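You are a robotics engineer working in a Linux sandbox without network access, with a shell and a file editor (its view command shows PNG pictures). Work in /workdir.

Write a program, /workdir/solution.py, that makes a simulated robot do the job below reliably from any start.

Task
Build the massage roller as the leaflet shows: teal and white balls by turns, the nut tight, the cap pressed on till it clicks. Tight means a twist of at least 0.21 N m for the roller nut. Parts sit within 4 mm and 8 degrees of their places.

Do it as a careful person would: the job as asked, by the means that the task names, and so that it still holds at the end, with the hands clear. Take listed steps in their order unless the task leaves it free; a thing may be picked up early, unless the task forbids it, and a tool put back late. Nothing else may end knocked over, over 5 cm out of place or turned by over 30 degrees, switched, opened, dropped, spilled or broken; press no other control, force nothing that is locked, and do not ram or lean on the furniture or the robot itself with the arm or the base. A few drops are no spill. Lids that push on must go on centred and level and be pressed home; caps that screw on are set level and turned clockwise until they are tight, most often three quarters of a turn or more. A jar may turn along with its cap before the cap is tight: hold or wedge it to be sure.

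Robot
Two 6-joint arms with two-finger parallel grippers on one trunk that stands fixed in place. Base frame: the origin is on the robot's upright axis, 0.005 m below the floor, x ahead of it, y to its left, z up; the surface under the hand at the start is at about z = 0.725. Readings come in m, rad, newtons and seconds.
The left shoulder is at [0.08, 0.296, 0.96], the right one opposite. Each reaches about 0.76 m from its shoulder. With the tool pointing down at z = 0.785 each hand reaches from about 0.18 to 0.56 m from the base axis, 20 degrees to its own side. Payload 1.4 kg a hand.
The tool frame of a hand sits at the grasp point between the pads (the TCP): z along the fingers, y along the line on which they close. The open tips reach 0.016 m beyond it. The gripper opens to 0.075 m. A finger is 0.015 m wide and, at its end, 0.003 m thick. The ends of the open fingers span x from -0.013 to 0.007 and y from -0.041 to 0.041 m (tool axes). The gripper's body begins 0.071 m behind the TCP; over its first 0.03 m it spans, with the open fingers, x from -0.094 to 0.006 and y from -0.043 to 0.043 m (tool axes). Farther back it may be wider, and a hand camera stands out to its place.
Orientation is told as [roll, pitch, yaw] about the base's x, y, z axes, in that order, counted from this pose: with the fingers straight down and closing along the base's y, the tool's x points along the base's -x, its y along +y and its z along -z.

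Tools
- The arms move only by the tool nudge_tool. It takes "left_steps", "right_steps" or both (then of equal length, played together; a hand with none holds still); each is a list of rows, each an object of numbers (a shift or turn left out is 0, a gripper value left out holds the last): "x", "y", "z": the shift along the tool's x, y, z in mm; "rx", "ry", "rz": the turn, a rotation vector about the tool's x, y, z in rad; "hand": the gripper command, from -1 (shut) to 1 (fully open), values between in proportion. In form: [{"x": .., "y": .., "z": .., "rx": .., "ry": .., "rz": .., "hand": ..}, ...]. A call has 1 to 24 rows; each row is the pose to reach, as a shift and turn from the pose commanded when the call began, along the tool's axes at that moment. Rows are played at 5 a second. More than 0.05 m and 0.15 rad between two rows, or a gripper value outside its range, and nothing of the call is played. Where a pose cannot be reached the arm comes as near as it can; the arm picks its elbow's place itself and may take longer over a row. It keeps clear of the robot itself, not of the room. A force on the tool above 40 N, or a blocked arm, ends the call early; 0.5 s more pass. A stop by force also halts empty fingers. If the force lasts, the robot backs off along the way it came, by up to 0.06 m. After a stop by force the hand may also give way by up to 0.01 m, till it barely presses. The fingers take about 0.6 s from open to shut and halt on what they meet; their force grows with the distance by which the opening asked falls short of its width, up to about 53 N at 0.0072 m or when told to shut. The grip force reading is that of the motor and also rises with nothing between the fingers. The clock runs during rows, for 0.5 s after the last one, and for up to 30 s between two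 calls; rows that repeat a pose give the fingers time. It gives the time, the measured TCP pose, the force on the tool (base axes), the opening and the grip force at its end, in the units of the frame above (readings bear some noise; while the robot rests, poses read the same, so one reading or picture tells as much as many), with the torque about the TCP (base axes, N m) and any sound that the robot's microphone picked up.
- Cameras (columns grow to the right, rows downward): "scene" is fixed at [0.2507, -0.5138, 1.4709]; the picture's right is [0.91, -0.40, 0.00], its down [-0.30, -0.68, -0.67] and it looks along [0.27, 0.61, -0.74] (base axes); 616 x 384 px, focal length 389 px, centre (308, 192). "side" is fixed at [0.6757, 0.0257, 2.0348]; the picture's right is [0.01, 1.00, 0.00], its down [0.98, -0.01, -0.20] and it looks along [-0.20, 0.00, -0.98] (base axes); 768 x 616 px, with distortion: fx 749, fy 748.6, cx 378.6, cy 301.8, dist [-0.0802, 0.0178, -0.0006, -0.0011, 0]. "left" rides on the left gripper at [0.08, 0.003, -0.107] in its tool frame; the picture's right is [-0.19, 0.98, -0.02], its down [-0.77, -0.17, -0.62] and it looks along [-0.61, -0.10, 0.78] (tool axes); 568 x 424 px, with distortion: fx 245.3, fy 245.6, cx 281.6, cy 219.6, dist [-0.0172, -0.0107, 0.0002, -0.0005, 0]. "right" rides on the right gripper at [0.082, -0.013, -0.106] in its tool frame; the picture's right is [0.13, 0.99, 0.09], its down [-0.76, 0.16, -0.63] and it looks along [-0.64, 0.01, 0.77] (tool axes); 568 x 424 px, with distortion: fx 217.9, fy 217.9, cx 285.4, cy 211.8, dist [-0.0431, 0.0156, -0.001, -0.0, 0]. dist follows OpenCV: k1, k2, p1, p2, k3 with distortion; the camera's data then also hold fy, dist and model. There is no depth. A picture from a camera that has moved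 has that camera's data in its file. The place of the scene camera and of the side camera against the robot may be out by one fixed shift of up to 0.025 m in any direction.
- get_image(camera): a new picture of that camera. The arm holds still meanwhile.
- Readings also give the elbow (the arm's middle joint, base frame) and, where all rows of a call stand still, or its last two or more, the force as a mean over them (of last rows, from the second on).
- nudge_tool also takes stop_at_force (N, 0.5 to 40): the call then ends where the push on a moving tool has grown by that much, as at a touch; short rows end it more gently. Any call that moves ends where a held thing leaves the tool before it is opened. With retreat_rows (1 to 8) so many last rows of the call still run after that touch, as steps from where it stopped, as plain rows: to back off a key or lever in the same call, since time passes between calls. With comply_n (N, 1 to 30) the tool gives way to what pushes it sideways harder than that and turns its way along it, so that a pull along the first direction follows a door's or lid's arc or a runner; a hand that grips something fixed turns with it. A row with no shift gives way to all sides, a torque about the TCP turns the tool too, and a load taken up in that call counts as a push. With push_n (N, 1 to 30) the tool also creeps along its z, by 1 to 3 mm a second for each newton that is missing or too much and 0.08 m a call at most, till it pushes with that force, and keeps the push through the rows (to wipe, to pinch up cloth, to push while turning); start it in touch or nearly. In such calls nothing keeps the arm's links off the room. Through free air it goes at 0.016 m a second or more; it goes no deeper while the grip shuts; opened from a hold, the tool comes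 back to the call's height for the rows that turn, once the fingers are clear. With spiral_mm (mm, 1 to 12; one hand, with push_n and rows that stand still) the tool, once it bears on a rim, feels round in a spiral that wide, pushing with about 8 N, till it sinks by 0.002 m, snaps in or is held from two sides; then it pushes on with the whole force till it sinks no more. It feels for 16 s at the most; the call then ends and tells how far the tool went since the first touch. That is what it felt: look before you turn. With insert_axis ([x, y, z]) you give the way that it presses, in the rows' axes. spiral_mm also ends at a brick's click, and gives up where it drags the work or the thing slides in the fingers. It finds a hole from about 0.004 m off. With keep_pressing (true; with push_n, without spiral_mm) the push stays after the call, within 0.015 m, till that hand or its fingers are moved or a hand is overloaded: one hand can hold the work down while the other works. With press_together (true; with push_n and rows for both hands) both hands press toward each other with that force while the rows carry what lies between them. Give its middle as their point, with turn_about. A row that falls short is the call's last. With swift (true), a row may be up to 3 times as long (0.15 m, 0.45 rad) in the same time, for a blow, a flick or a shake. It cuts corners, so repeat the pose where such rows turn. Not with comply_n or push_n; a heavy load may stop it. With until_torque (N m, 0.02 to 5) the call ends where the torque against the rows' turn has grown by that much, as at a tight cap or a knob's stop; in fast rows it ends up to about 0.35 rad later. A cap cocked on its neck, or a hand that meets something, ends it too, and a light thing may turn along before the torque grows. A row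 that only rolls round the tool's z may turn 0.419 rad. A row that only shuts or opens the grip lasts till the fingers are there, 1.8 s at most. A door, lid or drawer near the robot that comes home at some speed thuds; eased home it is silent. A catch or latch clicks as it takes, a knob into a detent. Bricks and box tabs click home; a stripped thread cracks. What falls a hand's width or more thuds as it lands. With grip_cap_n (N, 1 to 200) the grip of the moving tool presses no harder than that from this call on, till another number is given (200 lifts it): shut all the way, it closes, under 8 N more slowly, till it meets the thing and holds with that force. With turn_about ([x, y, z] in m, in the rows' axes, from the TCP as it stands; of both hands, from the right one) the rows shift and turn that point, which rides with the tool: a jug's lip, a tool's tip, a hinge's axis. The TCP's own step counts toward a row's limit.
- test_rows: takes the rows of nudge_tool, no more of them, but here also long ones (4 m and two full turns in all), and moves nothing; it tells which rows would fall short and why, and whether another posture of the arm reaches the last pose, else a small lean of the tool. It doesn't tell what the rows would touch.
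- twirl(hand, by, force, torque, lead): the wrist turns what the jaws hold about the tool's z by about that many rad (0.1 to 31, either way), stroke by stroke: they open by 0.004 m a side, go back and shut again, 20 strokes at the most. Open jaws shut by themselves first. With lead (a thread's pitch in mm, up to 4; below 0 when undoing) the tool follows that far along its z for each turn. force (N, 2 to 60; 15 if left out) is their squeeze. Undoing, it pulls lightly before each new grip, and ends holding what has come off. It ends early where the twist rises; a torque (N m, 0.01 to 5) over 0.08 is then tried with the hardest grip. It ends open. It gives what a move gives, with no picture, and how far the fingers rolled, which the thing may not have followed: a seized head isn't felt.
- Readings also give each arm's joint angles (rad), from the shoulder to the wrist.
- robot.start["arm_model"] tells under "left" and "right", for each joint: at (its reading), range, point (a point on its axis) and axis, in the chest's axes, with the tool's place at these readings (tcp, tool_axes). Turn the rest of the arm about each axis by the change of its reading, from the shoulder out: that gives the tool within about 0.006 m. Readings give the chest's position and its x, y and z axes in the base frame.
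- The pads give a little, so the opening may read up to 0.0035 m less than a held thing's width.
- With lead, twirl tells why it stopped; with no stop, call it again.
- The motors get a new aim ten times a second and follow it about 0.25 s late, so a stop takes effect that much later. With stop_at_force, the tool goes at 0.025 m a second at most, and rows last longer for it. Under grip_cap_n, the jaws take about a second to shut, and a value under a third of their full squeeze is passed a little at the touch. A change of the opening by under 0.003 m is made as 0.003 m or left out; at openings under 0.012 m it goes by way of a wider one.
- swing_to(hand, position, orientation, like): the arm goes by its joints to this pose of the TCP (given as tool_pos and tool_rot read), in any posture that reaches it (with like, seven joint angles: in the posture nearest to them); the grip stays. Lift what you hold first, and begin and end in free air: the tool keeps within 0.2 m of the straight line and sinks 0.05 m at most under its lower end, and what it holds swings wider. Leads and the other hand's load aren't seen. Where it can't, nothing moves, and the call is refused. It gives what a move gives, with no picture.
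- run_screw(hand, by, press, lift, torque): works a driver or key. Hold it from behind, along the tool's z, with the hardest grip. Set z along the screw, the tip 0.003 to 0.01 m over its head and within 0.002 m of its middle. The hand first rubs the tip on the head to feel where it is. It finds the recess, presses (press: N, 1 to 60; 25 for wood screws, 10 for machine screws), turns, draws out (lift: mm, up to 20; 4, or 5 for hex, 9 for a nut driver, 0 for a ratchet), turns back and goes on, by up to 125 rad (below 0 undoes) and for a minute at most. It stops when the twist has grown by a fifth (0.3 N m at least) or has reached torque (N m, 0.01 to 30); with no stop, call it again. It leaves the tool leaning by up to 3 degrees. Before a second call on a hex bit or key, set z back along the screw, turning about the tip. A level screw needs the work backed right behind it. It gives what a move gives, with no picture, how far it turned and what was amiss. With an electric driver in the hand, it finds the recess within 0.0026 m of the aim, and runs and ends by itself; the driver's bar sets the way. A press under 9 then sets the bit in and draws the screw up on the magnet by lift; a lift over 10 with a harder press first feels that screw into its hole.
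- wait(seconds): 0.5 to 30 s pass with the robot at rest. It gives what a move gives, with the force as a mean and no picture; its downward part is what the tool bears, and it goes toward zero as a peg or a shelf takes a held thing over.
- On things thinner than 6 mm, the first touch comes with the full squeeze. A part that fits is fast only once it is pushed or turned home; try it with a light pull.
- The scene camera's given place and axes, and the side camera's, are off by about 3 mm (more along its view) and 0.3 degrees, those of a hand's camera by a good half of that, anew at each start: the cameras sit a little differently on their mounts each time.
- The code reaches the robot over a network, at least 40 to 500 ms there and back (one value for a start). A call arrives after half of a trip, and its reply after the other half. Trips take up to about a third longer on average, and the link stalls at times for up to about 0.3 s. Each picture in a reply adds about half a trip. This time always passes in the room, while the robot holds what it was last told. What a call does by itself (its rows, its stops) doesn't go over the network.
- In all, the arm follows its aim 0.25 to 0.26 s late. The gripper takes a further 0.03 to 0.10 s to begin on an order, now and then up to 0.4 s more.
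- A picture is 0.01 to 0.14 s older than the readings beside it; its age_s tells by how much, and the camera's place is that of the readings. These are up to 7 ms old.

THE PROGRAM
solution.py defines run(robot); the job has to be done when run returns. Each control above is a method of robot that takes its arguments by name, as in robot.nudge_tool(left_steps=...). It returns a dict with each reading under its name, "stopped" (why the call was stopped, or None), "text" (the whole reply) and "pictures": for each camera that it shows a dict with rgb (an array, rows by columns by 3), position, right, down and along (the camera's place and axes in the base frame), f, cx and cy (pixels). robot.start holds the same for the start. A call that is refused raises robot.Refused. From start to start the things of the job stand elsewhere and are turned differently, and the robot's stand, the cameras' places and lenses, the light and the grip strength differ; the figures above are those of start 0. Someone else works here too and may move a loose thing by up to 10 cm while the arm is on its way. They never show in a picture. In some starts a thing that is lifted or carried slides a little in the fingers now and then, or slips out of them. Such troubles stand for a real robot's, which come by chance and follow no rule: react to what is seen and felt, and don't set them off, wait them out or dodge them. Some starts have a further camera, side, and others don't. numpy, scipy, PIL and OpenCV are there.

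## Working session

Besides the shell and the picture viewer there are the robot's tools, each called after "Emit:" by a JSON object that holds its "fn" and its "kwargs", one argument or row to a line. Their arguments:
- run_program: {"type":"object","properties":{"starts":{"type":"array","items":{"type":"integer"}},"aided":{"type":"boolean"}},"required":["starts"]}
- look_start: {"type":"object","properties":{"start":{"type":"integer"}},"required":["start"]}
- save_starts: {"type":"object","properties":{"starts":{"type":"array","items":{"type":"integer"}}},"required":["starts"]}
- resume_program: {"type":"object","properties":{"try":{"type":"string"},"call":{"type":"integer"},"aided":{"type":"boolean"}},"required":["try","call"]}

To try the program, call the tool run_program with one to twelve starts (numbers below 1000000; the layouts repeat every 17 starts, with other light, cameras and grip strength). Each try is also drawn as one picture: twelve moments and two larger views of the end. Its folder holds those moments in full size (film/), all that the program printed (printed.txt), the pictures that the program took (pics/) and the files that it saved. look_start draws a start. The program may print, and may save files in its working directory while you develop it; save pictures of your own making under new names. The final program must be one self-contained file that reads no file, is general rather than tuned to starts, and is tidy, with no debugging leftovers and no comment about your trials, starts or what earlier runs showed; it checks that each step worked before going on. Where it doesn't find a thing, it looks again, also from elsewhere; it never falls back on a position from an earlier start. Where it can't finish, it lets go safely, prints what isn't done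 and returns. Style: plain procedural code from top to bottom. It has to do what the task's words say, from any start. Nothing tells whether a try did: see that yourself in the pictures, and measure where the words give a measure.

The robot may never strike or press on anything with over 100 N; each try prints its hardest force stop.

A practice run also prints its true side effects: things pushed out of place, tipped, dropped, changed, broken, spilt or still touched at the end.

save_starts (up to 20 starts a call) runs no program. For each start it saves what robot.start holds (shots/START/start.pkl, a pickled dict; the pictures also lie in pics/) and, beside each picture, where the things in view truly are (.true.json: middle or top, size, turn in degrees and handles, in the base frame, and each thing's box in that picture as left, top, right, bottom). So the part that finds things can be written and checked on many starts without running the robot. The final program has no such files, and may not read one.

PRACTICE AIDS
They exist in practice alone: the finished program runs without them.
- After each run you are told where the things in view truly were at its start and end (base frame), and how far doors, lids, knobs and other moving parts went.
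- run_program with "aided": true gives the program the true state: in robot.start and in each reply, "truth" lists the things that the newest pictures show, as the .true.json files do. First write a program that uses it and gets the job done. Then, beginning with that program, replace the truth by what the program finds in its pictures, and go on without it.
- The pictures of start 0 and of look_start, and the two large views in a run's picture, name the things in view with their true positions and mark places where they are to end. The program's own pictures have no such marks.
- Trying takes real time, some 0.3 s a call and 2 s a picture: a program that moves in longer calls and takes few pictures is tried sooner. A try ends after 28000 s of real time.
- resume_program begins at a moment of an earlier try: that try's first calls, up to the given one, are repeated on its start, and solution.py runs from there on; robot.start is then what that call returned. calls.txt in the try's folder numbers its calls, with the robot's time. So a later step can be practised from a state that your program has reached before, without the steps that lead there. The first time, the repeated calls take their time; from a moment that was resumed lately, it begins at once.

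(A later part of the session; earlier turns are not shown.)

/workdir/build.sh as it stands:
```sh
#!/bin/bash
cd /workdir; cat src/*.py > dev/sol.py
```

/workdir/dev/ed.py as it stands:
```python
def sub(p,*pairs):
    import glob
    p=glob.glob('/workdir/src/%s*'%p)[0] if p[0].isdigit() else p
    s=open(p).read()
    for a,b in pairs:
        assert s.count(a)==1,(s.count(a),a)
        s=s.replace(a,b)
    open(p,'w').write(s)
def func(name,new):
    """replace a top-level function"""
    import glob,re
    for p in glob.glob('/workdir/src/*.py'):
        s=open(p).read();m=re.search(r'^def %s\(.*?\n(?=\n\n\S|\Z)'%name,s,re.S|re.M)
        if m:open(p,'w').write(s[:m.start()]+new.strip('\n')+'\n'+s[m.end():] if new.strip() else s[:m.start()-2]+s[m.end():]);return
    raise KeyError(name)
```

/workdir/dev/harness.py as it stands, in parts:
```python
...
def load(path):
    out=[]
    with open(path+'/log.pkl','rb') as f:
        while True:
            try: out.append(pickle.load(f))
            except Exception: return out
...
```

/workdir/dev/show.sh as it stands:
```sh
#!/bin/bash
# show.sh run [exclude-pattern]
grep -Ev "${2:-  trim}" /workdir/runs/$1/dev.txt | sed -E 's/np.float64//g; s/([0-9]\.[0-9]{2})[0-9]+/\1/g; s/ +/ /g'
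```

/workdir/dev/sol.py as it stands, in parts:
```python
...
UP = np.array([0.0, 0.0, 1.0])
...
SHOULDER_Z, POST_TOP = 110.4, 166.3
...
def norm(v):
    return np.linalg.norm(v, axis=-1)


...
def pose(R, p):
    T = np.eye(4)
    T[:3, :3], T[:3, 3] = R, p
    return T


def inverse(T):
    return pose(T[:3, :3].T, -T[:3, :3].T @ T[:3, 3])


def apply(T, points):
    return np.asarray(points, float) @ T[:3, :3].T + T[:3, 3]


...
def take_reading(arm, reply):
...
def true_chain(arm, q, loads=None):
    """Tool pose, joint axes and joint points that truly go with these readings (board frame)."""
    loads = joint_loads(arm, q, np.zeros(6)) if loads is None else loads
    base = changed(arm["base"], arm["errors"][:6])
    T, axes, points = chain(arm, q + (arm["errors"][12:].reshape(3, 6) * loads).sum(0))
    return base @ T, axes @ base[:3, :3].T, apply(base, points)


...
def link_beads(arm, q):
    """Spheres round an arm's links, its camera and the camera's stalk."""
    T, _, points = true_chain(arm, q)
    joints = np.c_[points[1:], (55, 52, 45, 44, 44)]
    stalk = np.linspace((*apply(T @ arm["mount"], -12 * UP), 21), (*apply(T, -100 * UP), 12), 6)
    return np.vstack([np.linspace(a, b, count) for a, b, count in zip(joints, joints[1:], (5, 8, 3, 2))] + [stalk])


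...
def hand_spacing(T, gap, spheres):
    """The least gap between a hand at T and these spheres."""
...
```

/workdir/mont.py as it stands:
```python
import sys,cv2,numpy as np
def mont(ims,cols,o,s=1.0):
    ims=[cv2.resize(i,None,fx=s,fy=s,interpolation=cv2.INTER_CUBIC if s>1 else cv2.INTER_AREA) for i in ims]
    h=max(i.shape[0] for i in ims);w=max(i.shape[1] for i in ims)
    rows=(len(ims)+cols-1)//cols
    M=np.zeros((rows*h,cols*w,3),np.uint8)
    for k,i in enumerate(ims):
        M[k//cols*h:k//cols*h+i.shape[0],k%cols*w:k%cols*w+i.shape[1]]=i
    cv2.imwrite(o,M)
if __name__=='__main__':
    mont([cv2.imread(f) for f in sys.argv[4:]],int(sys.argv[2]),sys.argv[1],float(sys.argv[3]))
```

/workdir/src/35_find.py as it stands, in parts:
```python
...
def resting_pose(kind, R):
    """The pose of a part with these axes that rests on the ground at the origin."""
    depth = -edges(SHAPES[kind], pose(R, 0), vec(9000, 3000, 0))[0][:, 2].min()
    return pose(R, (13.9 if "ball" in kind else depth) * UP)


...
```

```bash
cd /workdir && dev/show.sh 024_start4 'fallen|trim |sink' | sed -E 's/array//g; s/[()]//g' | awk -F'[][ ]' '$2>=690 && $2<=886' | cut -c1-130 | grep -E 'base|TRIAL|REPLY|PLAN|pick' | head -50; sed -n 1,199p src/30_pictures.py | grep -n -A22 'def board_lines'; for r in runs/032_*; do grep -H -B2 -E 'pick (50|28|0) 0\.[0-2]' $r/dev.txt | grep -E 'PLAN|pick' | cut -c1-150; done
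```

```text
[692 1401] base 0.55 [ 1.12 -0.61] 4
[701 1417] base 0.52 [ 1.47 -0.43] 10
[706 1433] PLAN 'right', 'cap', [ 8.51, -260.62, 4.14], 0.85, [ 0. , 0. , 165.3], [ 0.75, -1.73, 0.47, 5. , 3.63]
[709 1441] pick 50 0.62 [-2.13 -0.66 0.05] 121 True
[711 1444] pick 28 0.55 [-0.48 -0.11 0.01] 119 True
[714 1450] pick 0 0.55 [ 0.22 -0.13 0.01] 100 True
[721 1471] base 0.54 [ 1.17 -1.3 ] -3
[724 1475] base 0.56 [ 1.03 -0.96] -5
[735 1502] TRIAL cap 0 v0 9 [ 1.1 -0.04 -1.54]
[739 1507] base 0.56 [ 1.01 -0.92] -6
[744 1520] TRIAL cap 0 v1 1 [-0.41 -0.27 -7.6 ]
[748 1525] base 0.56 [ 1. -0.93] -4
[755 1544] REPLY nudge_tool heard: snap
[755 1544] TRIAL cap 0 v2 2 [ 0.04 -1.75 -9.46]
[759 1549] base 0.38 [-0.74 1.35] 39
[761 1555] TRIAL cap 1 v0 0 [ -0.32 2.16 -10.59]
[765 1560] base 0.18 [-0.77 2.49] 18
[770 1572] TRIAL cap 1 v1 0 [-1.91 5.94 -8.08]
[774 1578] base 0.16 [-2.72 4.45] 35
[779 1590] TRIAL cap 1 v2 0 [-2.37 11.55 -8.31]
[783 1595] base 0.16 [-0.86 -0.11] -29
[788 1607] TRIAL cap 2 v0 0 [-4.91 12.45 -8.4 ]
[792 1612] base 0.16 [-5.96 1.15] 8
[797 1624] TRIAL cap 2 v1 0 [-2.44 10.17 -7.04]
[801 1630] base 0.16 [-5.82 -0.24] -13
[807 1643] TRIAL cap 2 v2 0 [-4.19 10.73 -7.21]
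[811 1649] base 0.15 [-2.02 -0.05] 9
[816 1660] TRIAL cap 3 v0 0 [-5.97 8.67 -7.25]
[820 1666] base 0.18 [-5.04 5.13] 79
[826 1680] TRIAL cap 3 v1 0 [-4. 8.92 -7.42]
[830 1685] base 0.21 [-8.4 2.32] 75
[837 1700] TRIAL cap 3 v2 0 [-2.75 7.57 -6.33]
[841 1706] base 0.13 [-0.9 5.31] 9
[852 1734] TRIAL cap 4 v0 9 [-6.09 2.15 -4.41]
[856 1740] base 0.14 [-0.04 4.05] 8
[866 1766] TRIAL cap 4 v1 2 [-8.85 -7.23 -6.04]
[870 1772] base 0.13 [-0.05 -3.16] 59
[882 1801] TRIAL cap 4 v2 9 [ -5.66 -11.2 -5.13]
[886 1807] base 0.11 [-2.24 -0.86] 57
109:def board_lines(eye):
110-    """Points on the outlines seen from eye, their directions, and their sort: board, mat or metal."""
111-    lines = []
112-    for sort, (near, far, half) in enumerate((BOARD, MAT)):
113-        corners = np.array([(far, -half, 0), (far, half, 0), (near, half, 0), (near, -half, 0)])
114-        for a, b in list(zip(corners, np.roll(corners, -1, 0)))[sort:]:
115-            z = MAT_Z if sort or np.cross(b - a, UP) @ (eye - a) > 0 else 0.0
116-            points = np.linspace(a, b, int(norm(b - a) / (5, 8)[sort]))[1:-1] + z * UP
117-            lines.append(np.c_[points, np.tile(unit(b - a), (len(points), 1)), np.full(len(points), sort)])
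118-    for socket in SOCKETS:
119-        out = circle(0, UP, 1, 16)
120-        out = out[out @ (socket - eye) > 0]
121-        lines.append(np.c_[socket + 7.9 * out, np.cross(UP, out), np.full(len(out), 2)])
122-    lines = np.vstack(lines)
123-    return lines[:, :3], lines[:, 3:6], lines[:, 6].astype(int)
124-
125-
126-def board_colour(view):
127-    pixels = project(view, np.mgrid[-150:140:12, -240:241:12, 0:1].reshape(3, -1).T)
128-    pixels = pixels[in_sight(view, pixels)]
129-    return np.median(sample(view["rgb"], pixels), 0) + 1 if len(pixels) > 9 else np.full(3, 100.0)
130-
131-
runs/032_start203/dev.txt-[551 1121] PLAN ('left', 'teal ball', array([-159.43,  229.65,   14.43]), np.float64(1.0), array([ 20.7, -20.7,  96.7]), arr
runs/032_start203/dev.txt:[553 1126] pick 50 0.1784079729339887 [ 1.36  1.47 -0.11] 296.92038858081423 False
runs/032_start203/dev.txt:[667 1386] pick 0 0.29481676882266694 [-1.45  0.87  0.01] 200.92759194539042 True
runs/032_start205/dev.txt-[416 807] PLAN ('left', 'white ball', array([-197.93, -263.31,    6.03]), np.float64(1.0), array([ 20.7, -20.7,  69.4]), arr
runs/032_start205/dev.txt:[419 817] pick 50 0.08203602199418347 [ 0.11 -0.58  0.06] 81.08211071227115 True
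runs/032_start208/dev.txt-[613 1020] PLAN ('left', 'teal ball', array([-55.21, 186.47,  14.68]), np.float64(1.0), array([-20.7,  20.7,  96.7]), array(
runs/032_start208/dev.txt:[615 1028] pick 50 0.07265042422543116 [ 0.32  0.66 -0.04] 333.124942849888 False
```

```bash
cd /workdir && cat > dev/t96.py <<'E'
from viz import *
import harness as H,glob
for p in sorted(glob.glob('runs/02[5-9]_*')+glob.glob('runs/03*')):
  if not os.path.exists(p+'/dev.txt') or 'leant' not in open(p+'/dev.txt').read():continue
  L=H.load(p);cell=None;last=-9
  for t,n,x in L:
    if t=='state':cell=x
    if t=='call' and cell and 'leant' in x[2]['text'] and x[0]!='get_image':
        txt=[l for l in x[2]['text'].split('\n') if 'leant' in l][0]
        a=cell['arms']['right' in txt];take_reading(a,x[2]);T,axes,pts=true_chain(a,a['q']);top=apply(cell['fitted'][0]['T'],POST_TOP*UP);B=link_beads(a,a['q'])
        d=norm(B[:,:3]-top)-B[:,3]
        print(p[5:],n,txt[4:17],txt[-5:],a['q'],'post in tool',apply(inverse(T),top).round(),'bead',d.argmin(),d.min().round(),'hand',round(hand_spacing(T,a['gap'],np.r_[top,4][None])),'cam',a['mount'][:3,3].round())
E
python dev/t96.py | cut -c1-220 | head -50; ls runs/038_start302/film
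```

```text
038_start302 237 left forearm  o 6 N [ 0.73  0.89  1.55  0.52  2.   -1.81] post in tool [ -15.   90. -136.] bead 17 51.0 hand 40 cam [  83.    4. -109.]
038_start302 239 left forearm   11 N [ 0.73  0.92  1.54  0.41  2.   -1.8 ] post in tool [ -18.   81. -137.] bead 17 41.0 hand 33 cam [  83.    4. -109.]
038_start302 240 left forearm   12 N [ 0.74  0.92  1.54  0.42  2.   -1.8 ] post in tool [ -18.   80. -135.] bead 17 41.0 hand 32 cam [  83.    4. -109.]
038_start302 241 left forearm  o 4 N [ 0.74  0.91  1.53  0.46  2.01 -1.8 ] post in tool [ -17.   81. -135.] bead 17 41.0 hand 33 cam [  83.    4. -109.]
038_start302 242 left forearm  o 4 N [ 0.74  0.91  1.52  0.5   2.02 -1.8 ] post in tool [ -17.   82. -135.] bead 17 42.0 hand 34 cam [  83.    4. -109.]
038_start302 244 left forearm  o 4 N [ 0.74  0.91  1.51  0.56  2.03 -1.8 ] post in tool [ -15.   85. -135.] bead 17 46.0 hand 37 cam [  83.    4. -109.]
038_start302 247 left forearm  o 5 N [ 0.74  0.91  1.51  0.55  2.01 -1.81] post in tool [ -14.   84. -136.] bead 17 45.0 hand 36 cam [  83.    4. -109.]
038_start302 248 left forearm  o 5 N [ 0.74  0.91  1.51  0.55  2.   -1.8 ] post in tool [ -14.   84. -135.] bead 17 45.0 hand 36 cam [  83.    4. -109.]
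038_start302 327 left forearm   12 N [ 0.73  0.93  1.52  0.44  2.   -1.79] post in tool [ -19.   79. -138.] bead 17 40.0 hand 33 cam [  83.    4. -109.]
038_start302 328 left forearm   12 N [ 0.74  0.92  1.52  0.45  2.01 -1.79] post in tool [ -20.   79. -135.] bead 17 39.0 hand 31 cam [  83.    4. -109.]
038_start302 329 left forearm  o 5 N [ 0.74  0.92  1.52  0.47  2.01 -1.79] post in tool [ -19.   80. -135.] bead 17 40.0 hand 32 cam [  83.    4. -109.]
038_start302 330 left forearm  o 4 N [ 0.74  0.91  1.52  0.51  2.01 -1.79] post in tool [ -18.   82. -135.] bead 17 43.0 hand 34 cam [  83.    4. -109.]
038_start302 331 left forearm  o 5 N [ 0.74  0.91  1.52  0.54  2.02 -1.79] post in tool [ -16.   84. -135.] bead 17 45.0 hand 36 cam [  83.    4. -109.]
038_start302 332 left forearm  o 4 N [ 0.74  0.9   1.52  0.57  2.03 -1.79] post in tool [ -16.   86. -135.] bead 17 47.0 hand 38 cam [  83.    4. -109.]
038_start302 335 left forearm  o 5 N [ 0.74  0.91  1.52  0.56  2.01 -1.79] post in tool [ -14.   85. -136.] bead 17 47.0 hand 37 cam [  83.    4. -109.]
038_start302 336 left forearm  o 5 N [ 0.74  0.91  1.52  0.56  2.   -1.79] post in tool [ -14.   85. -135.] bead 17 46.0 hand 37 cam [  83.    4. -109.]
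038_start302 447 left forearm  o 8 N [ 0.68  0.94  1.46  0.55  1.85 -1.83] post in tool [ -38.   83. -149.] bead 15 41.0 hand 40 cam [  83.    4. -109.]
038_start302 448 left forearm  o 5 N [ 0.68  0.94  1.46  0.56  1.83 -1.83] post in tool [ -38.   83. -147.] bead 17 41.0 hand 40 cam [  83.    4. -109.]
038_start302 450 left forearm  o 4 N [ 0.68  0.94  1.45  0.62  1.83 -1.83] post in tool [ -38.   86. -149.] bead 17 43.0 hand 40 cam [  83.    4. -109.]
038_start306 206 left forearm  o 5 N [ 0.48  0.89  1.56  0.55  1.78 -1.91] post in tool [ -38.   86. -152.] bead 15 43.0 hand 40 cam [  80.   12. -111.]
038_start306 212 left forearm  o 7 N [ 0.47  0.9   1.56  0.58  1.74 -1.91] post in tool [ -38.   90. -159.] bead 15 47.0 hand 40 cam [  80.   12. -111.]
00_0s.png
01_50s.png
02_131s.png
03_204s.png
04_325s.png
05_499s.png
06_675s.png
07_842s.png
08_997s.png
09_1174s.png
10_1390s.png
11_1513s.png
```

```bash
cd /workdir && python - <<'E'
import sys;sys.path.insert(0,'dev')
from ed import *
sub('47',
('''    """Spheres round an arm's links, its camera and the camera's stalk."""
    T, _, points = true_chain(arm, q)
    joints = np.c_[points[1:], (55, 52, 45, 44, 44)]
''','''    """Spheres round an arm's links, the motor that stands out from its wrist, its camera and the camera's stalk."""
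    T, axes, points = true_chain(arm, q)
    joints = np.c_[points[1:], (55, 52, 45, 44, 44)]
    motor = np.r_[points[4] + 60 * arm["side"] * axes[4], 36]
'''),
('''    return np.vstack([np.linspace(a, b, count) for a, b, count in zip(joints, joints[1:], (5, 8, 3, 2))] + [stalk])
''','''    links = [np.linspace(a, b, count) for a, b, count in zip(joints, joints[1:], (5, 8, 3, 2))]
    return np.vstack(links + [motor, stalk])
'''))
sub('35',('''    return pose(R, (13.9 if "ball" in kind else depth) * UP)''','''    return pose(R, (13.9 if "ball" in kind else max(depth, 0)) * UP)'''))
E
./build.sh; python dev/t96.py | cut -c1-16,100-150 | awk 'NR%3==1'; for n in 281 535 603; do grep "^\[$n .*fallen" runs/038_start302/dev.txt | sed -E 's/([0-9]\.[0-9]{2})[0-9]+/\1/g; s/ +/ /g' | awk '$(NF-2)>0.44' | sort -u -k4,6 | head -14; echo; done; grep "^\[200 .*fallen" runs/038_start304/dev.txt | sed -E 's/([0-9]\.[0-9]{2})[0-9]+/\1/g; s/ +/ /g' | cut -c 18- | head -60
```

```text
038_start302 237. -136.] bead 18 10.0 hand 40 cam [  83.    4. -109
038_start302 241. -135.] bead 18 4.0 hand 33 cam [  83.    4. -109.
038_start302 247. -136.] bead 18 6.0 hand 36 cam [  83.    4. -109.
038_start302 328. -135.] bead 18 2.0 hand 31 cam [  83.    4. -109.
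038_start302 331. -135.] bead 18 6.0 hand 36 cam [  83.    4. -109.
038_start302 336. -135.] bead 18 7.0 hand 37 cam [  83.    4. -109.
038_start302 450. -149.] bead 18 1.0 hand 40 cam [  83.    4. -109.
[281 577] fallen [ 53.84 121.95 9.24] [0.99 0.13 0.06] 0.45 0.05 0.10
[281 577] fallen [ 56.12 122.31 13.61] [0.96 0.16 0.22] 0.48 0.09 0.06
[281 577] fallen [ 56.14 122.44 13.36] [0.96 0.16 0.22] 0.48 0.09 0.06
[281 577] fallen [ 56.18 122.3 13.65] [0.96 0.16 0.23] 0.48 0.09 0.06
[281 577] fallen [104.33 52.24 5.54] [ 0.4 -0.89 0.23] 0.49 0.13 0.32
[281 577] fallen [109.28 48.62 3.78] [-0.57 0.82 -0.03] 0.56 0.22 0.44
[281 577] fallen [109.92 42.38 9.29] [ 0.65 -0.76 -0.02] 0.49 0.20 0.45
[281 577] fallen [113.31 42.73 4.16] [ 0.6 -0.8 -0.01] 0.67 0.21 0.44
[281 577] fallen [113.38 45.81 3.33] [ 0.67 -0.74 -0.07] 0.57 0.18 0.33
[281 577] fallen [113.68 42.38 4.06] [-0.6 0.8 0. ] 0.67 0.21 0.43
[281 577] fallen [113.7 42.34 4.06] [ 0.6 -0.8 -0. ] 0.67 0.21 0.43
[281 577] fallen [113.71 42.35 4.06] [-0.6 0.8 0. ] 0.67 0.21 0.43
[281 577] fallen [114.09 42.04 3.94] [ 0.6 -0.8 -0. ] 0.67 0.21 0.43
[281 577] fallen [114.11 42.08 3.91] [-0.6 0.8 0. ] 0.67 0.21 0.43

[535 1224] fallen [ 52.87 123.47 17.1 ] [0.96 0.15 0.23] 0.48 0.09 0.31
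[535 1224] fallen [ 52.91 123.45 17.11] [0.96 0.15 0.23] 0.48 0.09 0.31
[535 1224] fallen [ 52.94 123.49 17.08] [0.96 0.15 0.23] 0.48 0.09 0.31
[535 1224] fallen [ 53. 123.43 17.15] [0.96 0.15 0.23] 0.49 0.09 0.31
[535 1224] fallen [ 53.02 124.96 18.81] [0.94 0.19 0.27] 0.46 0.10 0.34
[535 1224] fallen [ 53.29 123.48 17.13] [0.96 0.15 0.23] 0.49 0.09 0.32
[535 1224] fallen [ 53.33 123.48 17.14] [0.96 0.15 0.23] 0.49 0.10 0.31
[535 1224] fallen [ 54.28 124.6 18.07] [-0.98 -0.11 -0.15] 0.45 0.09 0.32
[535 1224] fallen [103.05 34. 12.32] [ 0.19 -0.96 0.21] 0.47 0.10 0.08
[535 1224] fallen [103.73 35.65 10.95] [-0.53 0.83 0.15] 0.51 0.11 0.13
[535 1224] fallen [105.5 34.14 9.87] [ 0.23 -0.96 0.17] 0.50 0.11 0.10
[535 1224] fallen [106. 45.92 4.78] [-0.55 0.82 0.17] 0.49 0.17 0.16
[535 1224] fallen [106.37 46.03 4.48] [-0.56 0.81 0.19] 0.49 0.18 0.17
[535 1224] fallen [106.37 47.42 3.79] [-0.44 0.9 0.06] 0.50 0.10 0.21

[603 1413] fallen [ 53.58 122.93 16.43] [-0.96 -0.16 -0.23] 0.50 0.10 0.29
[603 1413] fallen [ 53.58 122.94 16.45] [0.96 0.16 0.23] 0.50 0.10 0.28
[603 1413] fallen [ 53.64 123.08 16.52] [0.96 0.16 0.23] 0.49 0.09 0.26
[603 1413] fallen [ 53.89 124.48 18.41] [0.94 0.2 0.28] 0.45 0.10 0.40
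[603 1413] fallen [ 54.05 123. 16.5 ] [0.96 0.16 0.23] 0.50 0.10 0.26
[603 1413] fallen [ 54.05 123.01 16.48] [0.96 0.16 0.23] 0.50 0.09 0.26
[603 1413] fallen [ 54.07 123. 16.5 ] [0.96 0.16 0.23] 0.50 0.10 0.26
[603 1413] fallen [ 54.13 123.01 16.5 ] [0.96 0.16 0.23] 0.50 0.10 0.26
[603 1413] fallen [ 54.16 123.02 16.5 ] [0.96 0.16 0.23] 0.50 0.10 0.26
[603 1413] fallen [ 57.8 124.88 8.97] [0.97 0.13 0.19] 0.46 0.11 0.21
[603 1413] fallen [ 57.8 124.91 9. ] [-0.97 -0.13 -0.19] 0.46 0.11 0.21
[603 1413] fallen [ 57.83 124.9 8.98] [0.97 0.13 0.19] 0.46 0.11 0.21
[603 1413] fallen [101.2 31.66 24.91] [-0.58 0.73 0.37] 0.49 0.20 0.06
[603 1413] fallen [101.51 31.51 24.69] [-0.58 0.72 0.37] 0.49 0.20 0.06

[175.79 33.26 -2.44] [ 0.4 0.91 -0.02] 0.62 0.18 0.08
[176.02 33.25 -2.61] [-0.41 -0.91 0.02] 0.62 0.19 0.09
[175.75 33.2 -2.42] [-0.4 -0.91 0.02] 0.62 0.18 0.09
[ 98. 288.68 -2.69] [-0.12 -0.98 0.16] 0.39 0.08 0.07
[ 98. 288.69 -2.71] [ 0.12 0.98 -0.16] 0.38 0.08 0.07
[ 98.85 297.22 -6.21] [0.01 1. 0. ] 0.38 0.09 0.05
[183.38 201.8 1.97] [ 0.73 0.67 -0.11] 0.48 0.16 0.06
[183.36 201.82 1.93] [-0.73 -0.67 0.11] 0.48 0.16 0.06
[183.31 201.87 2.22] [ 0.73 0.67 -0.11] 0.48 0.16 0.07
[ 96.37 289.54 -4.65] [ 0.19 0.98 -0.12] 0.40 0.07 0.0
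[176. 33.56 -2.57] [-0.52 -0.85 0.12] 0.57 0.19 0.07
[ 96.37 289.59 -4.61] [-0.19 -0.97 0.12] 0.40 0.08 0.0
[ 92.4 274.94 3.95] [0.08 1. 0.02] 0.33 0.08 0.04
[ 92.43 274.83 3.89] [-0.08 -1. -0.01] 0.33 0.08 0.04
[177.48 195.21 0. ] [-0.6 -0.8 0.04] 0.37 0.17 0.00
[158.33 179.49 4.35] [-0.74 -0.66 0.08] 0.38 0.17 0.03
[174.29 190.79 0.63] [0.56 0.83 0.02] 0.35 0.20 0.0
[157.82 179.24 4.42] [ 0.75 0.66 -0.08] 0.38 0.16 0.04
[158.44 179.69 4.89] [ 0.75 0.66 -0.07] 0.37 0.17 0.07
[ 92.43 274.05 3.91] [0.09 1. 0. ] 0.32 0.08 0.05
[ 96.33 289.61 -4.61] [ 0.19 0.97 -0.12] 0.40 0.08 0.0
[182.45 200.65 2.58] [ 0.75 0.66 -0.04] 0.45 0.18 0.09
[176.82 32.55 -3.47] [ 0.54 0.83 -0.13] 0.57 0.20 0.10
[176.16 34.79 -2.27] [-0.54 -0.83 0.14] 0.56 0.19 0.05
```

```bash
cd /workdir && ls && ls src dev old && wc -l src/*.py && cat build.sh && cmp solution.py old/final_033.py && echo same && diff -r old/src_033 src | head -300
```

```text
build.sh
crop.py
dev
mont.py
old
pics
runs
shots
solution.py
src
start0
v
dev:
B.pkl
F.pkl
P_010_start3.pkl
P_010_start5.pkl
S_012_start6.pkl
S_012_start8.pkl
S_022_start1.pkl
S_022_start2.pkl
S_022_start4.pkl
V4.pkl
VS.pkl
__pycache__
an1.py
an2.py
an3.py
ba.py
brief.sh
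calls.py
ed.py
endcheck.py
final.py
full_harness.py
harness.py
init.py
kin.py
rect.py
resume13.py
resume222.py
rob.py
rods_only.py
show.sh
sol.py
sol_old.py
stress_harness.py
stress_rods.py
t1.py
t10.py
t11.py
t12.py
t13.py
t14.py
t15.py
t16.py
t17.py
t18.py
t19.py
t2.py
t20.py
t21.py
t22.py
t23.py
t24.py
t25.py
t26.py
t27.py
t28.py
t29.py
t3.py
t30.py
t31.py
t32.py
t33.py
t34.py
t35.py
t36.py
t37.py
t4.py
t5.py
t6.py
t60.py
t61.py
t62.py
t63.py
t64.py
t65.py
t66.py
t67.py
t68.py
t69.py
t7.py
t70.py
t71.py
t72.py
t73.py
t74.py
t75.py
t76.py
t77.py
t78.py
t79.py
t8.py
t80.py
t81.py
t82.py
t83.py
t84.py
t85.py
t86.py
t87.py
t88.py
t89.py
t9.py
t90.py
t91.py
t92.py
t93.py
t94.py
t95.py
t96.py
trk.py
viz.py
z.py
z2.py
z3.py

old:
final_033.py
src1
src_018
src_022
src_023
src_025
src_026
src_028
src_032
src_033

src:
00_head.py
10_geom.py
20_kin.py
30_pictures.py
33_shapes.py
35_find.py
40_arms.py
45_look.py
47_space.py
50_motion.py
60_survey.py
65_plan.py
70_skills.py
    69 src/00_head.py
    81 src/10_geom.py
    88 src/20_kin.py
   199 src/30_pictures.py
   143 src/33_shapes.py
   302 src/35_find.py
    94 src/40_arms.py
    75 src/45_look.py
    71 src/47_space.py
   214 src/50_motion.py
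    64 src/60_survey.py
   221 src/65_plan.py
   432 src/70_skills.py
  2053 total
#!/bin/bash
cd /workdir; cat src/*.py > dev/sol.py
same
diff -r old/src_033/35_find.py src/35_find.py
87c87
<     return pose(R, (13.9 if "ball" in kind else depth) * UP)
---
>     return pose(R, (13.9 if "ball" in kind else max(depth, 0)) * UP)
115c115,117
<         return likely_poses({z: layers[z] - 0.7 * cell["first layers"][z] for z in layers}, kind, lean)
---
>         on_sockets = [pose(leaning(np.pi / 2, lean), (a + b) / 2 + 4 * UP) for a, b in zip(SOCKETS, SOCKETS[1:])]
>         changes = {z: layers[z] - 0.7 * cell["first layers"][z] for z in layers}
>         return likely_poses(changes, kind, lean) + (on_sockets if lean == np.pi / 2 else [])
214c216,217
<     real = support - 0.2 > at_first > 0 or ridge(views, T) > 0.22 and not on_outline(T)
---
>     margin = 0.2 if support < 0.5 or on_outline(T) else 0.12
>     real = support - margin > at_first > 0 or ridge(views, T) > 0.22 and not on_outline(T)
diff -r old/src_033/47_space.py src/47_space.py
15,16c15,16
<     """Spheres round an arm's links, its camera and the camera's stalk."""
<     T, _, points = true_chain(arm, q)
---
>     """Spheres round an arm's links, the motor that stands out from its wrist, its camera and the camera's stalk."""
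>     T, axes, points = true_chain(arm, q)
17a18
>     motor = np.r_[points[4] + 60 * arm["side"] * axes[4], 36]
19c20,21
<     return np.vstack([np.linspace(a, b, count) for a, b, count in zip(joints, joints[1:], (5, 8, 3, 2))] + [stalk])
---
>     links = [np.linspace(a, b, count) for a, b, count in zip(joints, joints[1:], (5, 8, 3, 2))]
>     return np.vstack(links + [motor, stalk])
diff -r old/src_033/65_plan.py src/65_plan.py
42c42
<     return itertools.product(poses, (GRIPS[kind][0], 28, 10)[:3 if anywhere else 1], np.linspace(-0.9, 0.9, 9))
---
>     return itertools.product(poses, np.linspace(GRIPS[kind][0], 5, 5 if anywhere else 1), np.linspace(-0.9, 0.9, 9))
62c62,65
<     """The ways in which a hand can take a loose part, by its pitch against the part's axis."""
---
>     """The ways in which a hand can take a loose part, by its pitch against the part's axis.
> 
>     A fallen rod may lie where the fingers can open but little, and brush past what is next to it.
>     """
65a69
>     squeezes = [(SPARE_GAP, 0, 0), (6, 0, 4), (5, 3, 25)][:3 if fallen else 1]     # opening to spare, overlap, cost
75,78c79,86
<         gap = width + SPARE_GAP + 35 * swing ** 2
<         closing = [hand_spacing(tool, less, spheres) + 2 for less in (width, 0.6 * gap)]
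<         room = min(clearance(arm, q, gap, spheres), *closing)
<         if room > 0.5:
---
>         options = []
>         for opening, overlap, cost in squeezes:
>             gap, cores = width + opening + 35 * swing ** 2, spheres - (0, 0, 0, overlap)
>             closing = [hand_spacing(tool, less, cores) + 2 for less in (width, 0.6 * gap)]
>             room = min(clearance(arm, q, gap, cores), *closing)
>             options += [(cost + unease(arm, q, room), gap)] * int(room > 0.5)
>         if options:
>             cost, gap = min(options)
80c88
<             cost = unease(arm, q, room) + (spot - tool[:3, 3]) @ R[:, 2] / 8 + misgivings(cell, tool)
---
>             cost += (spot - tool[:3, 3]) @ R[:, 2] / 8 + misgivings(cell, tool)
129c137,140
<     """A free spot, picked at random, where a part in this grip can be set down upright or on its side."""
---
>     """A free spot, picked at random, where a part in this grip can be set down upright or on its side.
> 
>     A rod may be laid down at a slant, from which it settles.
>     """
133,134c144,146
<     R = tilted(heading, pitch if upright else pitch - np.sign(pitch) * np.pi / 2)
<     T = shifted(resting_pose(kind, R @ grip[:3, :3]), spot)
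---
>     lean = pitch if upright else pitch - np.sign(pitch) * np.pi / 2
>     slant = random.uniform(-0.3, 0.15) if kind == "rod" and not upright else 0
>     T, settled = (shifted(resting_pose(kind, tilted(heading, lean + more) @ grip[:3, :3]), spot) for more in (slant, 0))
142c154,155
<     return {"rest": T, "cost": unease(arm, q, room) + 3 * (not upright)}
---
>     may_roll = 0 if upright else 3 + 20 * abs(slant) + 100 / (spot[0] - BOARD[0])
>     return {"rest": T, "settled": settled, "cost": unease(arm, q, room) + may_roll}
153c166
<              for take in ways_to_take(cell, arm, part, np.arange(-3.0, 3.2, 0.15), anywhere=True)]
---
>              for take in ways_to_take(cell, arm, part, np.arange(-3.0, 3.2, 0.05), anywhere=True)]
158c171
<             onward = plan(dict(cell, fitted=everything_but(cell, part), loose=[dict(part, T=put["rest"])]), seats)
---
>             onward = plan(dict(cell, fitted=everything_but(cell, part), loose=[dict(part, T=put["settled"])]), seats)
```

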